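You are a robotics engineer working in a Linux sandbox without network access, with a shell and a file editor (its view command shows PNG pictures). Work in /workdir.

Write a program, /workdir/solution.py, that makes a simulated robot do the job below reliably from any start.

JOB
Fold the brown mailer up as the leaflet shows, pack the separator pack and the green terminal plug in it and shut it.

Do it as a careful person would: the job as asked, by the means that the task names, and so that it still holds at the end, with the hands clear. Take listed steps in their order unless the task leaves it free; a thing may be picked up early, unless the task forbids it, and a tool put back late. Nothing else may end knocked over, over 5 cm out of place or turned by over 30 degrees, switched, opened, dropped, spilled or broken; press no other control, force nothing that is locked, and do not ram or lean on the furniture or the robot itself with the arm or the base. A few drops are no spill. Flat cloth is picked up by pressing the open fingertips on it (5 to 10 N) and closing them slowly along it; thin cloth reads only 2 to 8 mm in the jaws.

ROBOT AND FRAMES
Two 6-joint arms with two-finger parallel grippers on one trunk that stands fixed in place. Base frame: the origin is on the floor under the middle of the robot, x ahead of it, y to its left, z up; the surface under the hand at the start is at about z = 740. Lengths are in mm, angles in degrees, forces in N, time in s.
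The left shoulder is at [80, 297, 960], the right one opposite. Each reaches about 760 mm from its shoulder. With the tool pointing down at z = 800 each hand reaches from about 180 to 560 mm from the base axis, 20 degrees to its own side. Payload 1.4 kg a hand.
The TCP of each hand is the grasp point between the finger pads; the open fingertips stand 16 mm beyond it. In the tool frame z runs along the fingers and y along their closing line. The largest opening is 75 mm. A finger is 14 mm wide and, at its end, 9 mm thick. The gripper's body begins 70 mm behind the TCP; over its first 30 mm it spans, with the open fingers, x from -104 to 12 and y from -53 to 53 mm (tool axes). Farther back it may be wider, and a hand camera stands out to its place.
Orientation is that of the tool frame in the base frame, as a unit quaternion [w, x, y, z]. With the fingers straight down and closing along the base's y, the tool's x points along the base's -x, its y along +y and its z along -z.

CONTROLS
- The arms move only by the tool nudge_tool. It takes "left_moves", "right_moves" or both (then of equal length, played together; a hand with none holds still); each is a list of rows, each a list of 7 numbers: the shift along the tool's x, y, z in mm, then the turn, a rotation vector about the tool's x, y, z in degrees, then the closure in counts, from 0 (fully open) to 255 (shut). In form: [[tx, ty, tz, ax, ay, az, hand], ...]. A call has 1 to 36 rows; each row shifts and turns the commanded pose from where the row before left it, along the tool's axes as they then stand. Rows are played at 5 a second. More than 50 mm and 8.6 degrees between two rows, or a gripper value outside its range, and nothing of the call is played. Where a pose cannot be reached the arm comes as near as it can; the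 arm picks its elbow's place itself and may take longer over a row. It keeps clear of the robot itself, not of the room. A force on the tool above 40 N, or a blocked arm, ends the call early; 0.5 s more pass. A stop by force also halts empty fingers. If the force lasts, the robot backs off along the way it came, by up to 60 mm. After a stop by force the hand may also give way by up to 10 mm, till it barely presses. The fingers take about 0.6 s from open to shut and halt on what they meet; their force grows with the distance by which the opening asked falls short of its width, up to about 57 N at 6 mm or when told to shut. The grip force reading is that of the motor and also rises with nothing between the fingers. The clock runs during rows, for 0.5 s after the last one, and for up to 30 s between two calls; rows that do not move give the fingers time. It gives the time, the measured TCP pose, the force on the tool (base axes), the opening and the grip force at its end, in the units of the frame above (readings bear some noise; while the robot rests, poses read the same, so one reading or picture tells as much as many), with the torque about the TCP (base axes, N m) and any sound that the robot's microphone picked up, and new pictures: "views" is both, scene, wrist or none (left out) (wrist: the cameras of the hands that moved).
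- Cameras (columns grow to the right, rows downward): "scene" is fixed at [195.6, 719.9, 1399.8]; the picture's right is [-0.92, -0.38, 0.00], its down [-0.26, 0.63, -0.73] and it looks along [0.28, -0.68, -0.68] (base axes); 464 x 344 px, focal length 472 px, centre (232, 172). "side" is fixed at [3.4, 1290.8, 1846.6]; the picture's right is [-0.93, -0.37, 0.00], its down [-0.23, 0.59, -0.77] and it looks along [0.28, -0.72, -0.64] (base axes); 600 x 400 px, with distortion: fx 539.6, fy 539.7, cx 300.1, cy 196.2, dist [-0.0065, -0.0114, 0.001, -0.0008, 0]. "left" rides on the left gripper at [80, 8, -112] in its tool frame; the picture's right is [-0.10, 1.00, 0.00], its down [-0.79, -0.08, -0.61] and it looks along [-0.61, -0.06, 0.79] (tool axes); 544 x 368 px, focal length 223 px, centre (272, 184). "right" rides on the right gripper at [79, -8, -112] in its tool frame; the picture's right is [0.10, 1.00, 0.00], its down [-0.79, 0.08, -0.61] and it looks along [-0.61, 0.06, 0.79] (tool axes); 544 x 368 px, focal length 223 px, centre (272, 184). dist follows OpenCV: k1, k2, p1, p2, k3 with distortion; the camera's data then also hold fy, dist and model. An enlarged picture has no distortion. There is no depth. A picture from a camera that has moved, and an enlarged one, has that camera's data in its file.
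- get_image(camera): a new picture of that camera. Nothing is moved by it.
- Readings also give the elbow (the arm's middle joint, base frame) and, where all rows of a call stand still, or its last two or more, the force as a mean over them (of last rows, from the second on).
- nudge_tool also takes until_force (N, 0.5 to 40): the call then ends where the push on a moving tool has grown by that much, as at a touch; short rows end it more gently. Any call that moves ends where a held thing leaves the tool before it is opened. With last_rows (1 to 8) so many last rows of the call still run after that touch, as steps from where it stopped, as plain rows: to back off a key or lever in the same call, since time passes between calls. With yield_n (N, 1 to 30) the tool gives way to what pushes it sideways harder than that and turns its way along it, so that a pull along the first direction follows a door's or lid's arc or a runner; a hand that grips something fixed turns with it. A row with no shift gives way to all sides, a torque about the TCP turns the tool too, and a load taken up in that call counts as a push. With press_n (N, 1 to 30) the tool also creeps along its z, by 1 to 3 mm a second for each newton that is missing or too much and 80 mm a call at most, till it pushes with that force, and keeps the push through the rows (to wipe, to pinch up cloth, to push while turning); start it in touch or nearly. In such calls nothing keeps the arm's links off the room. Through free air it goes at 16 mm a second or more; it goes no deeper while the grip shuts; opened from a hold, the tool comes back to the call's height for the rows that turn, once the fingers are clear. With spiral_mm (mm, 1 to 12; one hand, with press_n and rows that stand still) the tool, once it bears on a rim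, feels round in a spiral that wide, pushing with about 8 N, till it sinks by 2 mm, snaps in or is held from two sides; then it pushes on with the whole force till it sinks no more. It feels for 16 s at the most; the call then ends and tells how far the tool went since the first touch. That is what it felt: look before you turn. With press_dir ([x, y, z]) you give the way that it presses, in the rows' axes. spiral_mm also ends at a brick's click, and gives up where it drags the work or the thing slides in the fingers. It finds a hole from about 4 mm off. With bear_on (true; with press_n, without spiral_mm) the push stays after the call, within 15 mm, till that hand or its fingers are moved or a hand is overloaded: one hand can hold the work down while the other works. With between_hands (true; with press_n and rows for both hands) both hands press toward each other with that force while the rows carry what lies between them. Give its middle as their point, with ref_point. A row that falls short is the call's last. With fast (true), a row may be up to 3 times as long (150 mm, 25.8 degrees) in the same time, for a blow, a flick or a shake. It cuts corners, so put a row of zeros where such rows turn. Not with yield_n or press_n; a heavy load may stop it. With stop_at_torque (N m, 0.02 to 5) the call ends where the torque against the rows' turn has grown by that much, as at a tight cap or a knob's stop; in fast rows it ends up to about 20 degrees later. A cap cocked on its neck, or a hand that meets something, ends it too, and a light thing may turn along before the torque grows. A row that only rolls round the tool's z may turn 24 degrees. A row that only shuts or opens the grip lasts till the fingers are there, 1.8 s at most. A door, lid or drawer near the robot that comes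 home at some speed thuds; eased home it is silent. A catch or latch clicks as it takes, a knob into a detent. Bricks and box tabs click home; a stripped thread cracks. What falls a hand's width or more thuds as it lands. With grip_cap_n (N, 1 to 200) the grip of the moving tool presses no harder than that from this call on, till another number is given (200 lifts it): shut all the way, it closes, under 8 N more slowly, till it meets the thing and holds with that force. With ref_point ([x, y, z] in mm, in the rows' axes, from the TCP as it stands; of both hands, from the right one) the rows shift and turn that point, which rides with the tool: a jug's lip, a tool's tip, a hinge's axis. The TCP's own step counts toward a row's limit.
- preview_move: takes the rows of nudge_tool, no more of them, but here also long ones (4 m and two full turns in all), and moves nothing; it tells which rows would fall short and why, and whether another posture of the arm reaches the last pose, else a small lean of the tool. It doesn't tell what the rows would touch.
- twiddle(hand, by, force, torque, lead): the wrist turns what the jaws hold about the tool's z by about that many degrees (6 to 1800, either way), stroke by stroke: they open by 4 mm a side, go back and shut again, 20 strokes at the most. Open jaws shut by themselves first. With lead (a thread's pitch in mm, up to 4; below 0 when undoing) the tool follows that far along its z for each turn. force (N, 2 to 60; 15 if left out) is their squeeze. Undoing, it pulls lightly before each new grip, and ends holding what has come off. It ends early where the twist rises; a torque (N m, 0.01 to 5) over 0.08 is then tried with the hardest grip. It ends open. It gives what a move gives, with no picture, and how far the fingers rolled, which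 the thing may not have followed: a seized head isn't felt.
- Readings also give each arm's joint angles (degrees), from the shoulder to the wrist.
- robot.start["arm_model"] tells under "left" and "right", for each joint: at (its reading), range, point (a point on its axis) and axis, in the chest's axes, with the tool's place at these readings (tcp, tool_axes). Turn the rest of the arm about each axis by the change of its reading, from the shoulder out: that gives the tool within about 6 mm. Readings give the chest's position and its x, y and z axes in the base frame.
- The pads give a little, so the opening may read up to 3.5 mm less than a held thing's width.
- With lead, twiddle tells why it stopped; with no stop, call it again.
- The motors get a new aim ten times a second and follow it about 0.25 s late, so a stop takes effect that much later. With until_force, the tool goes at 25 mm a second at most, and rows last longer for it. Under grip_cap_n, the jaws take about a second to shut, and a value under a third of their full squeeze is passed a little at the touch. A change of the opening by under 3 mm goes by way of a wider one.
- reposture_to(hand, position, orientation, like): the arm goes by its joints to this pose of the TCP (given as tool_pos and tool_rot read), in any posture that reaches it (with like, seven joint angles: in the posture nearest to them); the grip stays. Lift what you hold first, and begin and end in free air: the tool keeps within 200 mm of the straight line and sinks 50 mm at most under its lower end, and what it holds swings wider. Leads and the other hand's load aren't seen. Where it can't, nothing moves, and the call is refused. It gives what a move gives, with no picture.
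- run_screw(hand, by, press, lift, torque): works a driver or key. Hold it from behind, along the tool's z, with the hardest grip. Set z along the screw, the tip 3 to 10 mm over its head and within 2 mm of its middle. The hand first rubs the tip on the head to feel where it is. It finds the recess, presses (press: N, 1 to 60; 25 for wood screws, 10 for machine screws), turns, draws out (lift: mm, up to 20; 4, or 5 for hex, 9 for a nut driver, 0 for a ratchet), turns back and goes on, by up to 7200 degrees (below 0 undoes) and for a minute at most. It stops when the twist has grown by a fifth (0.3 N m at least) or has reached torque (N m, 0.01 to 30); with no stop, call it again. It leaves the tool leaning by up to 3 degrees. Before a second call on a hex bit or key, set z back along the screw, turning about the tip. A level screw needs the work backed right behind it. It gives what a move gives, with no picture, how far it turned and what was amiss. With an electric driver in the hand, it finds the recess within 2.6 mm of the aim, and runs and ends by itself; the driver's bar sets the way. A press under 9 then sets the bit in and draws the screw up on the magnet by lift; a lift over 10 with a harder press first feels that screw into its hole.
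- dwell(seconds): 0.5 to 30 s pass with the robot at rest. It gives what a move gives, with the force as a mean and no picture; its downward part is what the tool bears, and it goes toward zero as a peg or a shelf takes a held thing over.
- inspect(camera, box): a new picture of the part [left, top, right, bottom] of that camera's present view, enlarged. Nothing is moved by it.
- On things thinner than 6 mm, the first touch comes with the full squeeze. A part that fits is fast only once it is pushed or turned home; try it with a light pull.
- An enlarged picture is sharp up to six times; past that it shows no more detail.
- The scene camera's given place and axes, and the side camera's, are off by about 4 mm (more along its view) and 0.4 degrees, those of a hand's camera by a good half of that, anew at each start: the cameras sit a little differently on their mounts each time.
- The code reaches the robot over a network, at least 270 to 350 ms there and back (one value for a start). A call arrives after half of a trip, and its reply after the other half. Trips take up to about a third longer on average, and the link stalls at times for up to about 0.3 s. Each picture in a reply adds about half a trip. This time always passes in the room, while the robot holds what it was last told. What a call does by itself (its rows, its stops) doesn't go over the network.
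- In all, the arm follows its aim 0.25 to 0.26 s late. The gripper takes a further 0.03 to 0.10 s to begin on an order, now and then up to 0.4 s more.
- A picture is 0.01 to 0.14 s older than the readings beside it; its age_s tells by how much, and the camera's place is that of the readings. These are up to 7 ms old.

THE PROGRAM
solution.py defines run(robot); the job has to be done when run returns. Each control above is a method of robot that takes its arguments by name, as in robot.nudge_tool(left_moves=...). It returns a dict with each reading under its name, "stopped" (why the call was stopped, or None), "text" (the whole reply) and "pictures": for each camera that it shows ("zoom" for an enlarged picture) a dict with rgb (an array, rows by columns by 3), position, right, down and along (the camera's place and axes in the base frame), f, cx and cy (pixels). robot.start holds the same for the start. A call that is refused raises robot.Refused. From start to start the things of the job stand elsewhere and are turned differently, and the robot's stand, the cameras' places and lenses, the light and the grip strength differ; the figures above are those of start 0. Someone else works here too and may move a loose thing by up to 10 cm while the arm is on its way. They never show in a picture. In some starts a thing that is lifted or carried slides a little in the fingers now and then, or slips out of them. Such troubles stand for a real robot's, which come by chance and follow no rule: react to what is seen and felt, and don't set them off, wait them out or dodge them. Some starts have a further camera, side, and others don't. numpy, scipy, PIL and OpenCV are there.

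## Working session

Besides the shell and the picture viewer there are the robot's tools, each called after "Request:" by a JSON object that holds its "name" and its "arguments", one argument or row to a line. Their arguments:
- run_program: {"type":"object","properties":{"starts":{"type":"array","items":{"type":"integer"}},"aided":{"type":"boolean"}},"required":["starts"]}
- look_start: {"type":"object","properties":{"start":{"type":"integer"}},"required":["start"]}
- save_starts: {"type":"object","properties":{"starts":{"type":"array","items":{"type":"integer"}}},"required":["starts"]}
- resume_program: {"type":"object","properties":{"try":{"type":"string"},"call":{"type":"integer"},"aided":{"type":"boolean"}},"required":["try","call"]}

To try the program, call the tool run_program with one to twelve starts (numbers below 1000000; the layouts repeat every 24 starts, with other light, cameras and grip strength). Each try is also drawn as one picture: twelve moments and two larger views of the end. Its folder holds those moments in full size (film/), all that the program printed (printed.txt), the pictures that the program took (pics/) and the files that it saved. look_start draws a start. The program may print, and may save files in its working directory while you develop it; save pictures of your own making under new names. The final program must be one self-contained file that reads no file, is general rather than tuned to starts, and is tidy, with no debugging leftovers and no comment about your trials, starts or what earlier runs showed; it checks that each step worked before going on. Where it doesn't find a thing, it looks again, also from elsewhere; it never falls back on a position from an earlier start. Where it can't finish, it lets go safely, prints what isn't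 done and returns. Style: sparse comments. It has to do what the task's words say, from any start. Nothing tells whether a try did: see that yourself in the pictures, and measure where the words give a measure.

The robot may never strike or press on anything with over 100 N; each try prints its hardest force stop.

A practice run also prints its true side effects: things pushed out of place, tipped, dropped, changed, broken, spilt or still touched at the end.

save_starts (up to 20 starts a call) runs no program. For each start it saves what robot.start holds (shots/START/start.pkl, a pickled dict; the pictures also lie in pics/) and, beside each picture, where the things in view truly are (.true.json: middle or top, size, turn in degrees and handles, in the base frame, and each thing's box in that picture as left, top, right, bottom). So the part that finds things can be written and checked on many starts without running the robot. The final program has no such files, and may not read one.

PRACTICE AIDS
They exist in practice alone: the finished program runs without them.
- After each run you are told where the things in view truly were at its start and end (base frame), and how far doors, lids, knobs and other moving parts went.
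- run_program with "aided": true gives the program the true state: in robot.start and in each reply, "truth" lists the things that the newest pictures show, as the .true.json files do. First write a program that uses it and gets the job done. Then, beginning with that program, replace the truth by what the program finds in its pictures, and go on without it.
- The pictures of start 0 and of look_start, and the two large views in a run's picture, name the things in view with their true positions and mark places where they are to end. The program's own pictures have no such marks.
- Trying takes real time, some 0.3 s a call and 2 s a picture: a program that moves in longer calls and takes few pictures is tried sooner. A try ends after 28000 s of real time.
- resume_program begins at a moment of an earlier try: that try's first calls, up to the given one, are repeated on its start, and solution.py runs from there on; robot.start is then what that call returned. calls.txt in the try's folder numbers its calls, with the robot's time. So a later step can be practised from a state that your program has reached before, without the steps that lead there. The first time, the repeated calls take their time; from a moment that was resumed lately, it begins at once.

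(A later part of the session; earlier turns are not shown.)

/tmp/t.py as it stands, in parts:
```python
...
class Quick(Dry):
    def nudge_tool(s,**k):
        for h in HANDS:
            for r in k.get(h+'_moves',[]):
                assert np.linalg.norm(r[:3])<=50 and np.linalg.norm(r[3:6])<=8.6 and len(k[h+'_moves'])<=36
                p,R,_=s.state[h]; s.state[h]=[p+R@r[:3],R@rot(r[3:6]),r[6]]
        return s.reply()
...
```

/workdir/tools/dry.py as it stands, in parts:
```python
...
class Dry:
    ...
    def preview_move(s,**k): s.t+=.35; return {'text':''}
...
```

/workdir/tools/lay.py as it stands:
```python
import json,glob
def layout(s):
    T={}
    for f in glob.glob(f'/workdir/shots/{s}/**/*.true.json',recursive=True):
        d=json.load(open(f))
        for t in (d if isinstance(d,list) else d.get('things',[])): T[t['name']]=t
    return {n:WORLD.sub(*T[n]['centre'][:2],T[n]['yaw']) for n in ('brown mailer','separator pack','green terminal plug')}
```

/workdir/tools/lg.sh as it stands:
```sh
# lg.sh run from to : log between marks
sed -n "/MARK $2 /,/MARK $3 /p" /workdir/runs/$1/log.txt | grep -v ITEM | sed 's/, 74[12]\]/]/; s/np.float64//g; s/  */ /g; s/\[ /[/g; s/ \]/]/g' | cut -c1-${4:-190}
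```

```bash
cd /workdir && for s in 24 25 26 31 33 38 40 43 45 47; do echo == $s; tools/lg.sh 080_start$s back box 200 | grep -E "narrow|pressed|SOUND|lfe=9|STOP" | grep -v "^ up\|^ over" | sed 's/(\[[^)]*)//' | cut -c1-130; done
```

```text
== 24
 STOP 468 stopped in row 5 (right hand): the held thing left the tool; the commanded pose is now the measured one
 narrow  bw=87 lbe=95 riw=127 rwt=49 w 0.7 10.1 el[0.8 -0.8 1.4] F[-0.9 -0.6 12.8] er[-0.4 -1.8 1.2] F[1.9 -3.5 3.6]
 pressed 10 8  bw=87 lbe=95 riw=122 rwt=55 w 0.7 10.3 el[0.8 -0.8 1.3] F[-1.8 0.5 12.6] er[-0. -3.9 4.1] F[2.9 -4.7 12.4]
 pressed 10 15  bw=87 lbe=95 riw=104 rwt=73 w 0.7 10.4 el[0.9 -0.7 1.2] F[-2.1 -0.7 12.6] er[0. -4.4 1.3] F[1.4 -2.8 17.8]
 pressed 10 20  bw=87 lbe=95 riw=104 rwt=73 w 0.7 10.4 el[0.9 -0.7 1.1] F[-1.3 -0.9 13.2] er[1.2 -5.3 -0.4] F[0.8 -2.1 21.8]
 pressed 10 24  bw=88 lbe=95 riw=104 rwt=73 w 0.7 10.4 el[0.8 -0.7 1.] F[-0.1 -0.8 13.3] er[2. -6.3 -2.1] F[3. -3.3 25.7]
 pressed 10 0  bw=88 lbe=95 riw=113 rwt=66 w 0.7 9.8 el[0.9 -0.8 1.2] F[-0.9 -1.7 14.] er[0.7 -1.8 -1.5] F[-0.4 -0.6 -2.7]
 pressed 10 8  bw=88 lbe=95 riw=105 rwt=74 w 0.7 9.9 el[0.9 -0.7 1.1] F[-1.5 -1.4 13.9] er[0.8 -3. 2.4] F[1.2 -2.7 11.5]
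 pressed 10 15  bw=88 lbe=95 riw=105 rwt=74 w 0.7 9.8 el[0.9 -0.7 1.] F[-1.5 -2.2 12.6] er[0.8 -3.6 0.9] F[1.5 -1.7 16.6]
 pressed 10 20  bw=88 lbe=95 riw=105 rwt=74 w 0.7 9.8 el[0.9 -0.7 1.] F[-1.6 -1.1 12.5] er[1.9 -4.6 -0.7] F[1.2 -0.9 21.6]
 pressed 10 24  bw=88 lbe=95 riw=105 rwt=74 w 0.7 9.8 el[0.9 -0.6 1.] F[-1.5 -0.8 12.9] er[3.7 -5.9 -2.5] F[1.1 -1.8 24.8]
 pressed 10 0  bw=88 lbe=95 riw=112 rwt=66 w 0.7 9.8 el[0.9 -0.7 1.1] F[-1.6 -1.8 15.9] er[0.4 -1.5 -1.7] F[-0.5 -0.2 -3.9]
 pressed 13 8  bw=88 lbe=95 riw=103 rwt=74 w 0.7 13.0 el[1. -0.7 1.] F[-0.9 -1.4 12.8] er[-2.6 -3.7 1.7] F[2.5 -2.6 11.]
 pressed 13 15  bw=88 lbe=95 riw=104 rwt=74 w 0.7 13.0 el[1. -0.7 1.] F[-0.8 -1.4 12.3] er[-1.8 -3.9 0.1] F[2.7 -1.5 15.8]
 pressed 13 20  bw=88 lbe=95 riw=104 rwt=73 w 0.7 13.0 el[1. -0.6 0.9] F[-1. -0.6 12.5] er[-1. -5.1 -1.8] F[2.6 -1.9 22.]
 pressed 13 24  bw=88 lbe=95 riw=104 rwt=73 w 0.7 13.0 el[1. -0.6 0.9] F[-1.4 -0.2 13.3] er[0.9 -6.9 -4.] F[1.7 -0.7 26.3]
 pressed 13 0  bw=88 lbe=95 riw=111 rwt=67 w 0.7 13.0 el[1. -0.7 1.] F[-1.8 -1.1 14.3] er[-2.1 -2.2 -2.1] F[-0.9 0.4 -3.9]
 pressed 7 8  bw=88 lbe=95 riw=113 rwt=67 w 0.7 7.7 el[1. -0.5 0.9] F[-1.9 -0.8 13.3] er[2.9 -3.3 4.1] F[1.2 -2.8 11.7]
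 SOUND 520 heard: click, click
 pressed 7 15  bw=88 lbe=95 w 0.7 7.5 el[0.9 -0.5 0.9] F[-0.6 -0.3 12.9] er[3.1 -3.5 1.7] F[2.8 -2.4 17.9]
L26 l 371 0.84 err[-1.3 -1.3] 0.6 | lfe=95 fw=88 |  bw=87 fw=87 lfe=97 liw=19 riw=94
 STOP 561 stopped in row 5 (left hand): the held thing left the tool; the commanded pose is now the measured one
 narrow  bw=87 liw=126 lwt=51 riw=94 w 9.9 5.7 el[4.3 0.8 3.6] F[-1.2 -3.6 4.3] er[3.3 -3.8 -2.5] F[-0.5 0.4 12.]
 SOUND 565 heard: click, click
 pressed 10 8  bw=87 riw=94 w 9.8 5.7 el[4.4 -2.1 5.3] F[-1.2 -3.9 13.3] er[3.4 -3.6 -2.6] F[-0.3 1.6 11.8]
== 25
 STOP 436 stopped in row 6 (right hand): the held thing left the tool; the commanded pose is now the measured one
 narrow  bw=87 riw=126 rwt=52 w 1.2 9.9 el[-4.8 -3.5 -2.7] F[0.2 0.9 10.4] er[-3.1 -1. 1.] F[2.8 -3.7 3.5]
 pressed 10 8  bw=87 riw=112 rwt=67 w 1.1 9.8 el[-4.7 -3.8 -3.] F[-0.1 0.2 9.6] er[-3.5 -3.1 6.4] F[1.1 -5.2 14.]
 SOUND 443 heard: click, click
 pressed 10 15  bw=87 w 1.1 9.7 el[-4.7 -3.8 -3.1] F[-0.5 0.2 11.4] er[-3.5 -4.3 3.2] F[-0.4 -3. 17.6]
L26 l 409 0.90 err[1. -1.9] -0.7 | lfe=96 fw=90 |  bw=87 fw=88 lfe=97 liw=23 riw=94 rwt=86
 STOP 484 stopped in row 5 (left hand): the held thing left the tool; the commanded pose is now the measured one
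 narrow  bw=87 liw=126 lwt=51 riw=94 rwt=86 w 9.0 5.6 el[4.3 -1.4 3.7] F[-0.4 -3.9 3.7] er[0.4 -5.3 -6.2] F[-1.9 1.6 11.2]
 pressed 10 8  bw=86 liw=121 lwt=58 riw=94 rwt=86 w 9.0 5.6 el[3.7 -3.9 5.2] F[-0.7 -3.6 13.4] er[0.2 -5.3 -6.3] F[-2.1 1.4 10.6]
 SOUND 491 heard: click, click
 pressed 10 15  bw=86 riw=94 rwt=86 w 9.0 5.6 el[2.7 -4.4 1.8] F[-0.5 -1.7 18.8] er[0.2 -5.4 -6.3] F[-1.5 1.6 10.2]
== 26
 narrow  bw=87 riw=127 rwt=50 w 0.7 10.2 el[-4.5 -2.2 -0.1] F[-1.4 -0.6 11.3] er[-2.1 -0.5 4.] F[2.4 -5.6 5.7]
 STOP 563 stopped in row 1 (right hand): the held thing left the tool; the commanded pose is now the measured one
 pressed 10 8  bw=88 riw=116 rwt=64 w 0.7 10.1 el[-4. -2.5 -0.5] F[-0.4 0.5 12.1] er[-0.9 -1.1 6.7] F[3. -5.4 15.2]
 SOUND 567 heard: click, click
 pressed 10 15  bw=88 w 0.7 10.3 el[-4.1 -2.4 -0.5] F[-1. 0.4 12.3] er[-0.5 -2. 4.] F[2.6 -4. 19.4]
L25 l 369 0.85 err[1. 0.5] 0.9 | lfe=95 fw=89 |  bw=88 fw=87 lfe=95 liw=21 riw=94
 STOP 608 stopped in row 6 (left hand): the held thing left the tool; the commanded pose is now the measured one
 narrow  bw=87 liw=126 lwt=52 riw=94 w 9.6 5.7 el[1.7 -1.7 2.1] F[-2.9 -5.2 5.2] er[2.8 -4. -5.4] F[-1. 2.4 12.1]
 pressed 10 8  bw=87 liw=124 lwt=56 riw=94 w 9.5 5.7 el[0.6 -4.1 4.] F[-0.9 -3.9 12.8] er[2.4 -4.3 -5.4] F[-1.3 1.5 12.]
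 SOUND 615 heard: click, click
 pressed 10 15  bw=87 riw=94 w 9.5 5.7 el[0.5 -4.4 0.4] F[-0.7 -3.1 17.6] er[2.3 -4.3 -5.5] F[-0.5 1.4 11.8]
== 31
 STOP 526 stopped in row 5 (right hand): the held thing left the tool; the commanded pose is now the measured one
 narrow  bw=86 riw=127 rwt=49 w 1.1 10.2 el[-2. -0.7 -0.6] F[0.1 1.1 14.5] er[-1.4 -0.6 3.1] F[1. -1.9 2.8]
 pressed 10 8  bw=86 riw=124 rwt=53 w 1.1 10.2 el[-2.1 -0.7 -0.8] F[-1.1 0.5 13.6] er[-0.4 -3.6 5.5] F[0.3 -1.2 10.9]
 SOUND 533 heard: click, click
 pressed 10 15  bw=87 w 1.1 9.7 el[-2.5 -1.1 -1.1] F[-1.3 -0.6 12.] er[1.5 -4.2 2.2] F[0.6 -0.6 17.2]
L25 l 375 0.87 err[-0.1 -1.3] -0.1 | lfe=95 fw=89 |  bw=86 fw=87 lfe=95 liw=18
 STOP 574 stopped in row 5 (left hand): the held thing left the tool; the commanded pose is now the measured one
 narrow  bw=86 liw=126 lwt=50 w 10.1 5.7 el[3. -0.5 0.9] F[-0.4 -3.9 3.9] er[5.1 -5.2 0.] F[2.9 -1.3 14.3]
 pressed 10 8  bw=86 liw=115 lwt=63 w 10.5 5.7 el[4. -3.2 5.1] F[-0.1 -3.9 11.8] er[5. -5.1 -0.1] F[2.8 -1.9 15.]
 SOUND 581 heard: click, click
 pressed 10 15  bw=86 w 9.5 5.7 el[4.3 -4.2 1.2] F[-0.9 -3.8 17.9] er[5. -5. -0.1] F[2.1 -0.6 15.1]
== 33
 STOP 511 stopped in row 6 (right hand): the held thing left the tool; the commanded pose is now the measured one
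 narrow  bw=86 riw=126 rwt=52 w 0.7 8.4 el[-2.7 -1.8 -2.4] F[-1.2 3.3 9.7] er[-1.6 -0.9 2.8] F[6.8 -7.8 7.6]
 pressed 10 8  bw=86 riw=114 rwt=64 w 0.7 10.5 el[-2.8 -1.7 -2.6] F[-1.2 0.9 10.7] er[-3. -3. 4.6] F[1.5 -4.2 13.8]
 SOUND 518 heard: click, click
 pressed 10 15  bw=86 w 0.8 9.6 el[-3.9 -1.3 -2.8] F[-1.2 -0. 11.4] er[-4.3 -4. 1.] F[1. -3.8 19.3]
L25 l 400 0.92 err[-1.4 0.3] 0.2 | lfe=96 fw=89 |  bw=86 fw=87 lfe=96 liw=20 l=-2
 STOP 559 stopped in row 5 (left hand): the held thing left the tool; the commanded pose is now the measured one
 narrow  bw=86 liw=126 lwt=51 w 8.9 5.9 el[6.4 -0.3 4.4] F[-1.3 -4.4 4.7] er[0.7 -5.8 -7.2] F[-2.1 1.1 9.3]
 pressed 10 8  bw=86 liw=97 lwt=84 w 9.2 5.9 el[5.5 -3.4 4.6] F[-0.2 -3. 12.] er[0.7 -5.8 -7.2] F[-1.6 1.5 9.6]
 SOUND 566 heard: click, click
 pressed 10 15  bw=86 w 9.2 5.9 el[5.6 -4.4 2.4] F[-0.4 -3.1 18.4] er[0.7 -5.8 -7.3] F[-1.7 1.2 9.2]
== 38
 STOP 440 stopped in row 6 (right hand): the held thing left the tool; the commanded pose is now the measured one
 narrow  bw=86 riw=126 rwt=50 w 1.0 10.2 el[-3.6 -2.2 -0.9] F[-0.1 1.5 13.5] er[-1.4 -1.1 -0.1] F[1.3 -4.3 4.4]
 pressed 10 8  bw=86 riw=119 rwt=58 w 1.0 10.2 el[-3.7 -2.3 -1.3] F[0.1 1. 11.2] er[-1.7 -3.2 5.8] F[0.8 -3.8 12.5]
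 SOUND 447 heard: click, click
 pressed 10 15  bw=86 w 1.0 9.7 el[-3.8 -2.3 -1.3] F[-0. 0.6 12.] er[-1.6 -4.1 2.5] F[1.1 -3.3 19.8]
L24 l 375 0.85 err[-1. 0.3] 0.9 | lfe=95 fw=89 |  bw=86 fw=87 lfe=95 liw=20
 STOP 488 stopped in row 5 (left hand): the held thing left the tool; the commanded pose is now the measured one
 narrow  bw=86 liw=127 lwt=50 w 9.7 5.9 el[5.5 -0.3 3.4] F[-1.5 -3.3 4.6] er[2.4 -7. -6.9] F[-0.8 1. 10.8]
 pressed 10 8  bw=86 liw=106 lwt=73 w 9.7 5.9 el[4.8 -3.5 4.7] F[-0.2 -2.6 11.9] er[2.3 -7. -7.] F[-1.4 2.3 10.6]
 SOUND 495 heard: click, click
 pressed 10 15  bw=86 w 9.6 5.9 el[4.5 -4.2 1.9] F[-1.3 -1.5 17.5] er[2.3 -7. -7.] F[-0.7 1.5 11.2]
== 40
 STOP 426 stopped in row 6 (right hand): the held thing left the tool; the commanded pose is now the measured one
 narrow  bw=87 riw=126 rwt=51 w 1.0 10.3 el[-5.4 -2.1 0.2] F[-2.3 0.3 11.8] er[-1.7 -0.8 1.7] F[2.1 -3.4 5.4]
 pressed 10 8  bw=87 riw=118 rwt=60 w 1.0 10.4 el[-5.4 -2.1 -0.1] F[-1.6 -0.4 13.] er[-1.5 -1.4 6.8] F[1.8 -5.5 15.6]
 STOP 433 stopped in row 5 (right hand): the held thing left the tool; the commanded pose is now the measured one
 SOUND 433 heard: click, click
 pressed 10 15  bw=87 w 1.0 10.1 el[-5.5 -2. -0.1] F[-1.2 -1.2 12.2] er[-0.6 -1.4 4.1] F[2.1 -3.6 19.8]
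L23 l 400 0.88 err[0.3 -0.8] 0.3 | lfe=94 fw=89 |  bw=87 fw=87 lfe=95 liw=16 riw=94
 STOP 475 stopped in row 6 (left hand): the held thing left the tool; the commanded pose is now the measured one
 narrow  bw=87 liw=126 lwt=51 riw=94 w 9.6 5.6 el[1.4 -1.2 2.9] F[-1.7 -4.5 5.2] er[3.3 -6.9 -6.1] F[1.6 -1.6 11.5]
 pressed 10 8  bw=87 liw=120 lwt=59 riw=94 w 9.5 5.6 el[0.1 -2.1 4.4] F[-0.5 -3.7 13.1] er[3.1 -7. -6.2] F[1.1 -1.1 12.7]
 SOUND 482 heard: click, click
 pressed 10 15  bw=87 riw=94 w 9.5 5.6 el[-0.3 -2.7 1.7] F[-1.3 -2.5 16.8] er[3.1 -6.9 -6.2] F[1.2 -1.3 11.]
== 43
 narrow  bw=86 riw=127 rwt=49 w 1.1 9.9 el[-4.1 -2.1 2.3] F[-1.2 -1. 12.8] er[-1.2 -0.9 4.8] F[4.4 -6.4 6.7]
 STOP 470 stopped in row 1 (right hand): the held thing left the tool; the commanded pose is now the measured one
 pressed 10 8  bw=86 riw=123 rwt=56 w 1.1 10.0 el[-3.6 -2. 2.] F[-1.4 -1.5 14.3] er[-1. -0.9 6.2] F[1.4 -3.1 14.1]
 SOUND 474 heard: click, click
 pressed 10 15  bw=86 w 1.1 9.7 el[-3.6 -1.9 2.] F[-1.3 -0.5 14.2] er[-0.7 -1.6 2.7] F[0.3 -2.4 18.5]
L25 l 356 0.83 err[-0. -1.2] 0.2 | lfe=95 fw=89 |  bw=86 fw=87 lfe=95 liw=19
 narrow  bw=86 liw=126 lwt=51 w 9.6 5.6 el[3.1 -1. 2.2] F[-2.9 -4.8 4.7] er[2. -4.5 -5.4] F[1.2 -0.1 10.9]
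 pressed 10 8  bw=86 liw=117 lwt=62 w 9.7 5.6 el[3.5 -2.3 7.5] F[-3.5 -6. 15.4] er[1.9 -4.5 -5.5] F[0.2 0.4 10.5]
 SOUND 521 heard: click, click
 pressed 10 15  bw=86 w 9.6 5.6 el[3.6 -2.8 4.2] F[-3.5 -5.3 20.2] er[1.9 -4.5 -5.5] F[0.2 0.1 11.]
== 45
 STOP 498 stopped in row 6 (right hand): the held thing left the tool; the commanded pose is now the measured one
 narrow  bw=87 riw=126 rwt=50 w 0.8 10.6 el[-3.5 -2.3 -2.6] F[-0.7 1.8 10.1] er[-2.3 -1.8 -0.2] F[0.1 -2.1 -0.1]
 pressed 10 8  bw=87 riw=99 rwt=81 w 0.8 10.6 el[-3.5 -2.4 -2.9] F[-1. 1.3 12.] er[-1.5 -4.6 4.7] F[0.8 -2.3 11.9]
 SOUND 505 heard: click, click
 pressed 10 15  bw=88 w 0.8 10.6 el[-3.5 -2.4 -2.9] F[0.5 1.2 10.5] er[-1.8 -5.8 2.3] F[0.2 -2.7 17.8]
L23 l 387 0.87 err[1.8 -1.5] 0.7 | lfe=95 fw=89 |  bw=88 fw=87 lfe=96 liw=20
 STOP 546 stopped in row 5 (left hand): the held thing left the tool; the commanded pose is now the measured one
 narrow  bw=87 liw=127 lwt=49 w 9.1 5.4 el[4.9 0.5 4.3] F[-1.3 -4.2 3.9] er[0.9 -5.6 -2.4] F[-1. 1.2 13.2]
 pressed 10 8  bw=87 liw=118 lwt=61 w 9.3 5.4 el[3.2 -3.9 1.7] F[0.2 -2. 10.] er[0.8 -5.6 -2.4] F[-1.7 1.2 13.1]
 SOUND 553 heard: click, click
 pressed 10 15  bw=87 w 9.3 5.4 el[1.9 -4.4 -1.1] F[0.8 -0.4 14.6] er[0.8 -5.6 -2.4] F[-0.6 0.8 13.7]
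== 47
 STOP 441 stopped in row 6 (right hand): the held thing left the tool; the commanded pose is now the measured one
 narrow  bw=86 riw=126 rwt=52 w 1.0 10.5 el[-2. -1.5 -0.1] F[-0.1 0.8 11.3] er[-1.1 -1.3 1.8] F[3. -4.9 5.5]
 pressed 10 8  bw=86 riw=123 rwt=56 w 1.0 10.1 el[-2. -1.5 -0.3] F[-0.5 -0.6 11.7] er[-1.1 -2.8 6.3] F[1.8 -4.4 13.7]
 SOUND 448 heard: click, click
 pressed 10 15  bw=86 w 1.0 9.8 el[-2.1 -1.4 -0.4] F[-0.3 -0.7 13.1] er[-1.4 -3.8 2.4] F[-0.2 -2.6 16.9]
L24 l 385 0.89 err[-0.8 -0.3] 0.5 | lfe=94 fw=89 |  bw=86 fw=87 lfe=95 liw=20 riw=94
 STOP 489 stopped in row 5 (left hand): the held thing left the tool; the commanded pose is now the measured one
 narrow  bw=86 liw=126 lwt=50 riw=94 w 9.4 5.6 el[5.4 -2. 3.2] F[-1.5 -3.5 4.8] er[2. -6.1 -6.] F[1.2 0.7 10.7]
 pressed 10 8  bw=86 liw=118 lwt=61 riw=94 w 9.4 5.6 el[5.9 -4.3 5.4] F[-0.3 -4.1 13.1] er[2. -6. -6.1] F[0.6 -0.2 9.8]
 SOUND 496 heard: click, click
 pressed 10 15  bw=86 riw=94 w 9.0 5.6 el[5.8 -5. 1.7] F[-0.8 -3.4 18.7] er[2. -6. -6.1] F[1.4 0.6 10.1]
```

```bash
cd /workdir && ls runs/080_start37/film; grep -n "" runs/080_start37/calls.txt | sed -n 470,500p | cut -d: -f2 | tr '\n' ';'; ls runs/080_start37/pics/*.png | tail -45 | head -6; cat runs/080_start37/printed.txt | head -20
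```

```text
00_0s.png
01_158s.png
02_482s.png
03_637s.png
04_717s.png
05_739s.png
06_758s.png
07_775s.png
08_792s.png
09_801s.png
10_809s.png
11_815s.png
470 690.9 s get_image;471 691.5 s preview_move;472 694.8 s nudge_tool;473 695.1 s get_image;474 696.3 s nudge_tool;475 697.4 s nudge_tool;476 697.7 s preview_move;477 699.7 s nudge_tool;478 700.0 s get_image;479 700.6 s preview_move;480 702.8 s nudge_tool;481 703.1 s get_image;482 703.6 s preview_move;483 705.4 s nudge_tool;484 705.8 s get_image;485 706.3 s preview_move;486 708.1 s nudge_tool;487 708.4 s get_image;488 708.9 s preview_move;489 710.5 s nudge_tool;490 710.9 s get_image;491 711.4 s preview_move;492 714.0 s nudge_tool;493 714.4 s get_image;494 714.9 s preview_move;495 716.7 s nudge_tool;496 717.0 s get_image;497 717.5 s preview_move;498 719.3 s nudge_tool;499 719.6 s get_image;500 720.2 s preview_move;runs/080_start37/pics/505_scene.png
runs/080_start37/pics/508_left.png
runs/080_start37/pics/515_scene.png
runs/080_start37/pics/518_scene.png
runs/080_start37/pics/523_scene.png
runs/080_start37/pics/526_scene.png
TROUBLE the tabs of the left wall did not click home ['f:4',
```

```bash
cd /workdir && cat > solution.py <<'E'
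import numpy as np
def run(robot):
    def go(rows,tag):
        print(tag,'PRE',robot.preview_move(right_moves=rows)['text'][:260])
        t=robot.get_image(camera='right').get('time_s')
        r=robot.nudge_tool(right_moves=rows)
        print(tag,'t',t,r['time_s'],r['stopped'],r['right_tool_pos'],[l[:200] for l in r['text'].splitlines() if not l.startswith(('left_','right_','chest','time','truth'))][:3])
    go([[0,20,0,0,0,0,0]]*14+[[0,-20,0,0,0,0,0]]*14,'A')
    go([[0,0,0,0,0,0,0]]*3,'B')
    go([[0,-20,0,0,0,0,0]]*3,'C')
    go([[0,6,0,0,0,0,0]]*14+[[0,0,0,0,0,0,0]]*12,'D')
    go([[0,-20,0,0,0,0,0]]*3,'E')
E
```

```text
(no output)
```

Request:
{"name": "run_program", "arguments": {
  "starts": [0],
  "aided": true
}}

```text
start 0: the program ran to its end; ended at 14 s after 15 calls; force stops 0; side effects: none; picture: runs/081_start0/film.png
truly, at the start (base frame, mm): brown mailer middle [403.0, 155.0, 741.0], turned -104.0 degrees; separator pack middle [547.0, 253.0, 751.0], turned -73.0 degrees; brown mailer inside top [407.0, 154.0, 742.0], turned -104.0 degrees; green terminal plug middle [335.0, -138.0, 749.0], turned 96.0 degrees; brown mailer right inner wall middle [360.0, -19.0, 741.0], turned to 0.0 degrees (shut 90.0, open 0.0); brown mailer right front ear middle [298.0, 71.0, 741.0], turned to -0.0 degrees (shut 90.0, open 0.0); brown mailer right wall top middle [367.0, 11.0, 741.0], turned to 0.0 degrees (shut 90.0, open 0.0); brown mailer right outer wall middle [375.0, 43.0, 741.0], turned to -0.0 degrees (shut 90.0, open 0.0); brown mailer left front ear middle [350.0, 279.0, 741.0], turned to -0.0 degrees (shut 90.0, open 0.0); brown mailer front wall middle [323.0, 175.0, 741.0], turned to 0.0 degrees (shut 90.0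, open 0.0); brown mailer right back ear middle [457.0, 32.0, 741.0], turned to 0.0 degrees (shut 90.0, open 0.0); brown mailer left outer wall middle [432.0, 268.0, 741.0], turned to 0.0 degrees (shut 90.0, open 0.0); brown mailer left wall top middle [440.0, 299.0, 741.0], turned to 0.0 degrees (shut 90.0, open 0.0); brown mailer left inner wall middle [447.0, 330.0, 741.0], turned to 0.0 degrees (shut 90.0, open 0.0); brown mailer left back ear middle [509.0, 239.0, 741.0], turned to -0.0 degrees (shut 90.0, open 0.0); brown mailer back wall middle [485.0, 135.0, 741.0], turned to -0.0 degrees (shut 90.0, open 0.0)
truly, at the end (base frame, mm): brown mailer middle [403.0, 155.0, 741.0], turned -104.0 degrees; separator pack middle [547.0, 253.0, 751.0], turned -73.0 degrees; brown mailer inside top [407.0, 154.0, 742.0], turned -104.0 degrees; green terminal plug middle [335.0, -138.0, 749.0], turned 96.0 degrees; brown mailer right front ear middle [298.0, 71.0, 741.0], turned to -0.0 degrees (shut 90.0, open 0.0); brown mailer right wall top middle [367.0, 11.0, 741.0], turned to 0.0 degrees (shut 90.0, open 0.0); brown mailer right outer wall middle [375.0, 43.0, 741.0], turned to -0.0 degrees (shut 90.0, open 0.0); brown mailer right inner wall middle [360.0, -19.0, 741.0], turned to 0.0 degrees (shut 90.0, open 0.0); brown mailer front wall middle [323.0, 175.0, 741.0], turned to 0.0 degrees (shut 90.0, open 0.0); brown mailer left front ear middle [350.0, 279.0, 741.0], turned to -0.0 degrees (shut 90.0, open 0.0); brown mailer right back ear middle [457.0, 32.0, 741.0], turned to 0.0 degrees (shut 90.0, open 0.0); brown mailer left outer wall middle [432.0, 268.0, 741.0], turned to 0.0 degrees (shut 90.0, open 0.0); brown mailer left wall top middle [440.0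, 299.0, 741.0], turned to 0.0 degrees (shut 90.0, open 0.0); brown mailer left inner wall middle [447.0, 330.0, 741.0], turned to 0.0 degrees (shut 90.0, open 0.0); brown mailer back wall middle [485.0, 135.0, 741.0], turned to -0.0 degrees (shut 90.0, open 0.0); brown mailer left back ear middle [509.0, 239.0, 741.0], turned to -0.0 degrees (shut 90.0, open 0.0)
truly, parts that move: brown mailer right inner wall turns from 90 (shut) to 0 (open) degrees: 0 at the start, 0 to 0 on the way, 0 at the end; brown mailer right front ear turns from 90 (shut) to 0 (open) degrees: -0 at the start, -0 to -0 on the way, -0 at the end; brown mailer right wall top turns from 90 (shut) to 0 (open) degrees: 0 at the start, 0 to 0 on the way, 0 at the end; brown mailer right outer wall turns from 90 (shut) to 0 (open) degrees: -0 at the start, -0 to -0 on the way, -0 at the end; brown mailer left front ear turns from 90 (shut) to 0 (open) degrees: -0 at the start, -0 to -0 on the way, -0 at the end; brown mailer front wall turns from 90 (shut) to 0 (open) degrees: 0 at the start, 0 to 0 on the way, 0 at the end; brown mailer right back ear turns from 90 (shut) to 0 (open) degrees: 0 at the start, 0 to 0 on the way, 0 at the end; brown mailer left outer wall turns from 90 (shut) to 0 (open) degrees: 0 at the start, 0 to 0 on the way, 0 at the end
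A PRE right hand would fall short: row 7, 8, 9, 10, 11, 12, 13, 14 (row 7: joint 4 at its end (1 is at the shoulder); short by 18.0 mm and 0.0 degrees; another posture of the arm reaches the last pose)
A t None 3.0 None [269.8, 88.0, 952.7] ['right hand out of reach, approached as far as the arm can: row 7 (row 7: joint 4 at its end (1 is at the shoulder); short by 18.0 mm and 0.0 degrees)', "right joints allow a turn about the tool's z of: [60.0, 0.0]"]
B PRE every row is in reach
B t None 5.2 None [269.1, 87.4, 952.5] ["right joints allow a turn about the tool's z of: [60.0, 0.0]"]
C PRE every row is in reach
C t None 7.5 None [265.0, 29.5, 943.4] ["right joints allow a turn about the tool's z of: [60.0, -180.0]"]
D PRE right hand would fall short: row 12, 14 (row 12: joint 4 at its end (1 is at the shoulder); short by 7.0 mm and 0.0 degrees; no clear posture reaches the last pose from here; it does with the tool turned by [10.0, 11.0, 0.0] degrees about the base axes)
D t None 11.5 None [269.3, 91.8, 951.8] ['right hand out of reach, approached as far as the arm can: row 12 (row 12: joint 4 at its end (1 is at the shoulder); short by 8.0 mm and 0.0 degrees)', "right joints allow a turn about the tool's z of: [60.0, 0.0]"]
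E PRE every row is in reach
E t None 13.7 None [263.6, 31.7, 943.3] ["right joints allow a turn about the tool's z of: [60.0, -180.0]"]
```

```bash
cd /workdir
cat tools/clear.py; cat tools/quick.py; cat hand.py | head -60
```

```text
import sys; sys.path.insert(0,'/workdir')
import hand as HM
exec(open('/workdir/dev.py').read())
from scipy.spatial import cKDTree
def panel_dist(X,F,outline):
    L=F.local(X); P=np.array(outline,float); a=P; b=np.roll(P,-1,0); d=b-a
    t=np.clip(((L[:,None,:2]-a)*d).sum(2)/(d*d).sum(1),0,1); e=np.linalg.norm(L[:,None,:2]-a-t[...,None]*d,axis=2).min(1)
    y=L[:,1:2]; ins=(((a[:,1]>y)!=(b[:,1]>y))&(L[:,:1]<a[:,0]+(y-a[:,1])*d[:,0]/np.where(d[:,1]==0,1e-9,d[:,1]))).sum(1)%2==1
    return np.hypot(np.where(ins,0,e),L[:,2])
def cloud(h,aim):
    w=round(75*(1-(aim.grip if aim.grip is not None else 255)/255)/3)*3
    return HM.cloud(h,aim.p-aim.R@TIP,aim.R,w)
def clear(aims,B,ang,tag='',lim=14):
    Fs=unfold(B,ang); C={h:cloud(h,a) for h,a in aims.items()}; out=[]
    for h,a in aims.items():
        q,m=inverse(h,a.p,a.R); X,L=C[h]; s=f'{h[0]} m{m:.0f} q{q.round().astype(int).tolist()}'
        low=X[:,2]<872
        if low.any() and X[low,0].min()<190: s+=f' BAR{X[low,0].min():.0f}'
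        nt=~np.char.startswith(L,'f0'); i=np.argmin(X[nt,2])
        if X[nt,2][i]<752: s+=f' table:{X[nt,2][i]-740:.0f}{L[nt][i]}'
        for n,p in PANELS.items():
            d=panel_dist(X,Fs[n],p.outline); i=np.argmin(d)
            if d[i]<lim: s+=f' {short(n)}:{d[i]:.0f}{L[i]}'
        out.append(s)
    if len(C)==2: g=HM.gap(C['left'],C['right']); out.append(f'gap {g[0]:.0f} {g[1]} {g[2]}')
    print(tag,' | '.join(out))
def draw(aims,B,ang,sc=1.3):
    Fs=unfold(B,ang); ims=[]
    for ax in ((0,1),(0,2),(1,2)):
        im=np.full((440,520,3),255,np.uint8); c=np.array([260,260 if ax[1]==1 else 420])
        f=lambda X:(B.local(np.array(X))[:,ax]*[sc,-sc]+c).round().astype(np.int32)
        for h,a in aims.items():
            for p in f(cloud(h,a)[0]): cv2.circle(im,tuple(map(int,p)),0,(90,90,200) if h=='left' else (90,170,90))
        for n,p in PANELS.items(): cv2.polylines(im,[f([Fs[n](x,y,0) for x,y in p.outline])],True,(160,80,0),1,cv2.LINE_AA)
        ims.append(im)
    return np.hstack(ims)
def save(*ims):
    cv2.imwrite('/workdir/view/a.png',np.vstack(ims)[...,::-1])
def both(**k): return {f'{h} {n.replace("_"," ")}':v for n,v in k.items() for h in HANDS}
import os; os.chdir('/workdir')
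src=open('tools/dry.py').read(); exec(src)
import time
# quick kinematic pass without clearance clouds
class Quick(Dry):
    def nudge_tool(s,**k):
        for h in HANDS:
            for r in k.get(h+'_moves',[]):
                assert np.linalg.norm(r[:3])<=50 and np.linalg.norm(r[3:6])<=8.6 and len(k[h+'_moves'])<=36
                p,R,_=s.state[h]; s.state[h]=[p+R@r[:3],R@rot(r[3:6]),r[6]]
        return s.reply()
class Q(DryJob):
    def find_flat(s,*h): return 200,.9
    def look(s,*h,scan={},free=()):
        if 'tuck flap' in scan or 'lid' in scan: return 200,.9
        return DryJob.look(s,*h,scan=scan,free=free)
    def views(s,*h): return []
exec(open('tools/lay.py').read())
for st in (2,7,16):
    J=Q(Quick(22)); L=layout(st); J.box=L['brown mailer']; J.places={i:WORLD.sub(390,y) for i,y in zip(ITEMS,(390,-390))}
    J.note=lambda *a: print(*a[:4]) if a and (a[0] in ('l','r') or isinstance(a[0],Exception)) else None
    t=time.time(); J.lay_out(); print(st,time.time()-t)
J.note=lambda *a:None
J.lift_flaps(); J.crease_back_ears(); J.raise_walls(); J.lock_sides()
J.robot.min_width=30; J.angles.update({"lid":0,"tuck flap":0})
find_item=lambda v,item,floor=0,most=0: J.box.sub(item.spot,0,90) if floor else J.places[item]
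J.pack(); J.robot.min_width=0; J.fold_wings(); J.bend_tuck(); J.look_at_lid(); J.tuck_in(True); J.tuck_in(False); print('ok')
from lib import *
from scipy.spatial import cKDTree, ConvexHull
def boxv(x,y,z): return np.array([(a,b,c) for a in x for b in y for c in z],float)
def cylv(c,ax,r,l0,l1,n=12):
    ax=unit(ax); u=unit(np.cross(ax,[.3,.5,.8])); v=np.cross(ax,u)
    return np.array([c+ax*l+r*(u*np.cos(a)+v*np.sin(a)) for l in (l0,l1) for a in np.arange(n)*2*np.pi/n])
def finger_parts():
    tip=np.array([(6,0,16),(-5,0,16),(6,4,16),(-5,4,16),(8,0,-10),(-27,0,-10),(8,9,-10),(-27,8,-10)],float)
    mid=np.array([(8,0,-10),(-27,0,-10),(8,9,-10),(-27,8,-10),(10,0,-45),(-58,0,-45),(10,26,-45),(-58,14,-45)],float)
    top=np.array([(10,0,-45),(-58,0,-45),(10,26,-45),(-58,14,-45),(11,0,-68),(-92,0,-60),(-92,0,-68),(11,32,-58),(11,32,-68),(-92,18,-60),(-92,18,-68)],float)
    return [tip,mid,top]
def hand_parts(h,w):
    P={}
    for s in (1,-1):
        for i,f in enumerate(finger_parts()): P[f'f{i}{"+-"[s<0]}']=(f+[0,w/2,0])*[1,s,1]
    P['body']=boxv((-104,12),(-53,53),(-100,-70)); P['motor']=cylv(np.array([-44.,0,0]),[0,0,1],29,-195,-100)
    P['lug']=boxv((-102,-72),(-16,16),(-125,-100))
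    cy=8 if h=='left' else -8
    P['cam']=boxv((-13,13),(-13,13),(-24,0))@Ry(-37.6).T+[80,cy,-112]; P['stick']=boxv((-5,80),(cy-4,cy+4),(-128,-120))
    return P
def surf(V,step=5):
    out=[]
    for t in V[ConvexHull(V).simplices]:
        n=int(max(np.linalg.norm(t-np.roll(t,1,0),axis=1))/step)+1
        i,j=np.mgrid[:n+1,:n+1]; m=i+j<=n; a,b=i[m]/n,j[m]/n
        out.append(t[0]+a[:,None]*(t[1]-t[0])+b[:,None]*(t[2]-t[0]))
    out=np.vstack(out); return out[np.unique(np.round(out/(step*.6)),axis=0,return_index=True)[1]]
_c={}
def cloud(h,p,R,w=0,arm=True):
    if (h,w) not in _c:
        P=hand_parts(h,w); S={k:surf(v) for k,v in P.items()}; _c[h,w]=np.vstack(list(S.values())),np.concatenate([[k]*len(v) for k,v in S.items()])
    X,L=_c[h,w]; X=X@R.T+p
    if arm:
        q=ik(h,p,R)[0]; _,_,ps,ax=fk(h,q,True); a5=ax[4]*SIGN[h][4]
        for n,V in (('j5',cylv(ps[4],a5,30,28,75)),('j4',cylv(ps[3],ax[3],32,-35,35)),('l4',cylv(ps[4]+a5*50,ps[3]-ps[4],28,0,85)),('fore',cylv(ps[3],ps[2]+unit(np.cross(ps[3]-ps[2],ax[3]))*60-ps[3],28,0,250))):
            S=surf(V,9); X=np.vstack([X,S]); L=np.r_[L,[n]*len(S)]
    return X,L
def gap(A,B):
    d,i=cKDTree(A[0]).query(B[0]); j=np.argmin(d); return d[j],A[1][i[j]],B[1][j]
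```

```bash
cd /workdir && for s in 24 25 26 31 33 38 40 43 45 47; do echo == $s; tools/lg.sh 080_start$s tuck xx 220 | sed 's/(\[[^)]*)//; s/ | / /g' | grep -E "^L|held|round|pressed|right off|END" | tail -6 | sed 's/err\[[^]]*\] [-0-9.]*//; s/ el\[.*//' | cut -c1-150; done
```

```text
== 24
L45 r 84 0.88  l=82  bw=85 fw=86 llw=94 lwt=86 l=83 rlw=93 tf=92
 round  bw=85 fw=86 llw=94 lwt=86 l=83 rlw=93 tf=92 w 0.1 0.0
 pressed  bw=84 fw=86 llw=94 lwt=86 l=98 rwt=85 tf=81 w 0.1 0.0
 right off  bw=84 fw=86 llw=94 lwt=86 l=98 rlw=93 rwt=85 tf=81 w 0.1 0.0
L46 lr 477 0.93  l=98 tf=76 bw=85  fw=86 llw=94 lwt=86 l=98 riw=94 rwt=85 tf=81
END call 853 t 1238.6  fw=86 llw=94 lwt=86 l=98 riw=94 rwt=85 tf=81
== 25
L45 r 133 0.94  l=81  bw=85 fw=88 llw=94 lwt=86 l=81 rlw=98 tf=93
 round  bw=85 fw=88 llw=94 lwt=86 l=81 rlw=98 tf=93 w 0.1 0.1
 pressed  bw=85 fw=88 llw=94 lwt=86 l=98 rwt=85 tf=82 w 0.1 0.1
 right off  bw=85 fw=88 llw=94 lwt=86 l=98 rlw=98 rwt=85 tf=82 w 0.1 0.1
L46 lr 467 0.92  l=98 tf=75 bw=85  fw=88 llw=94 lwt=86 l=98 riw=94 rwt=85 tf=82
END call 789 t 1167.3  fw=88 llw=94 lwt=86 l=98 riw=94 rwt=85 tf=82
== 26
L44 r 103 0.90  l=86  bw=83 fw=87 llw=95 l=86 rlw=98 tf=90
 round  bw=83 fw=87 llw=95 l=86 rlw=98 tf=90 w 0.0 0.0
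 pressed  bw=83 fw=87 llw=95 l=99 rwt=85 tf=80 w 0.0 0.0
 right off  bw=83 fw=87 llw=95 l=99 rlw=98 rwt=85 tf=80 w 0.0 0.0
L45 lr 454 0.89  l=98 tf=75 bw=84  fw=87 llw=95 l=99 riw=94 rwt=85 tf=80
END call 907 t 1274.9  fw=87 llw=95 l=99 riw=94 rwt=85 tf=80
== 31
 round  bw=85 fw=88 llw=94 l=80 rlw=98 tf=94 w 0.0 0.0
 pressed  bw=85 fw=88 llw=94 l=97 tf=82 w 0.0 0.0
 right off  bw=85 fw=88 llw=94 l=98 rlw=98 tf=82 w 0.0 0.0
L45 lr 468 0.83  l=94 tf=76 bw=84  fw=88 llw=94 l=97 tf=82
L46 lr 433 0.82  l=96 tf=74 bw=86  fw=88 llw=94 l=97 tf=82
END call 898 t 1239.3  fw=88 llw=94 l=97 tf=82
== 33
 round  bw=84 fw=87 llw=96 lwt=86 l=80 rlw=95 rwt=86 tf=93 w 0.0 0.0
 pressed  bw=84 fw=87 llw=96 lwt=86 l=98 rlw=95 rwt=86 tf=81 w 0.0 0.0
 right off  bw=84 fw=87 llw=96 lwt=86 l=98 rlw=95 rwt=86 tf=80 w 0.0 0.0
L45 lr 506 0.85  l=95 tf=66 bw=83  fw=87 llw=96 lwt=86 l=98 rwt=86 tf=80
L46 lr 482 0.95  l=98 tf=77 bw=85  fw=87 llw=96 lwt=86 l=98 rwt=86 tf=80
END call 867 t 1285.5  fw=87 llw=96 lwt=86 l=98 rwt=86 tf=80
== 38
L43 r 102 0.89  l=82  bw=84 fw=87 llw=95 l=84 tf=91
 round  bw=84 fw=87 llw=95 l=84 tf=91 w 0.0 0.0
 pressed  bw=84 fw=87 llw=95 l=99 tf=80 w 0.0 0.0
 right off  bw=84 fw=87 llw=95 l=99 tf=80 w 0.0 0.0
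L44 lr 469 0.94  l=98 tf=77 bw=85  fw=87 llw=95 l=99 tf=80
END call 795 t 1189.3  fw=87 llw=95 l=99 tf=80
== 40
L42 r 98 0.85  l=77  bw=83 fw=87 liw=94 llw=94 lwt=86 l=80 rlw=99 rwt=85 tf=92
 round  bw=83 fw=87 liw=94 llw=94 lwt=86 l=80 rlw=99 rwt=85 tf=92 w 0.1 0.0
 pressed  bw=83 fw=87 liw=94 llw=94 lwt=86 l=99 rlw=99 rwt=85 tf=80 w 0.1 0.0
 right off  bw=83 fw=87 liw=94 llw=94 lwt=86 l=99 riw=94 rlw=99 rwt=85 tf=80 w 0.1 0.0
L43 lr 467 0.92  l=99 tf=73 bw=84  fw=87 liw=94 llw=94 lwt=86 l=99 riw=94 rwt=85 tf=80
END call 779 t 1143.9  fw=87 liw=94 llw=94 lwt=86 l=99 riw=94 rwt=85 tf=80
== 43
L44 r 111 0.96  l=81  bw=84 fw=87 llw=95 l=82 rlw=97 tf=92
 round  bw=84 fw=87 llw=95 l=82 rlw=97 tf=92 w 0.2 0.0
 pressed  bw=84 fw=87 llw=95 l=99 tf=80 w 0.2 0.0
 right off  bw=84 fw=87 llw=95 lwt=86 l=99 rlw=97 tf=80 w 0.2 0.0
L45 lr 435 0.85  l=100 tf=74 bw=83  fw=87 llw=95 lwt=86 l=99 tf=80
END call 827 t 1146.7  fw=87 llw=95 lwt=86 l=99 tf=80
== 45
L42 r 99 0.88  l=75  bw=86 fw=87 llw=93 lwt=86 l=80 rlw=95 tf=94
 round  bw=86 fw=87 llw=93 lwt=86 l=80 rlw=95 tf=94 w 0.0 0.2
 pressed  bw=86 fw=87 llw=93 lwt=86 l=97 rlw=95 tf=82 w 0.0 0.2
 right off  bw=86 fw=87 llw=93 lwt=86 l=97 rlw=95 tf=82 w 0.0 0.2
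L43 lr 357 0.82  l=89 tf=82 bw=92  fw=87 llw=93 lwt=86 l=97 tf=82
END call 839 t 1240.4  fw=87 llw=93 lwt=86 l=97 tf=82
== 47
L44 lr 485 0.82  l=93 tf=67 bw=83  fw=87 llw=95 l=98 riw=94 rwt=85 tf=81
L45 lr 485 0.83  l=94 tf=67 bw=83  fw=87 llw=95 l=98 riw=94 rwt=85 tf=81
L46 lr 491 0.83  l=93 tf=64 bw=84  fw=87 llw=95 l=98 riw=94 rwt=85 tf=81
L47 lr 480 0.81  l=94 tf=64 bw=84  fw=87 llw=95 l=98 riw=94 rwt=85 tf=81
L48 lr 455 0.89  l=98 tf=76 bw=85  fw=87 llw=94 l=98 riw=94 rwt=85 tf=81
END call 859 t 1246.5  fw=87 llw=94 l=98 riw=94 rwt=85 tf=81
```

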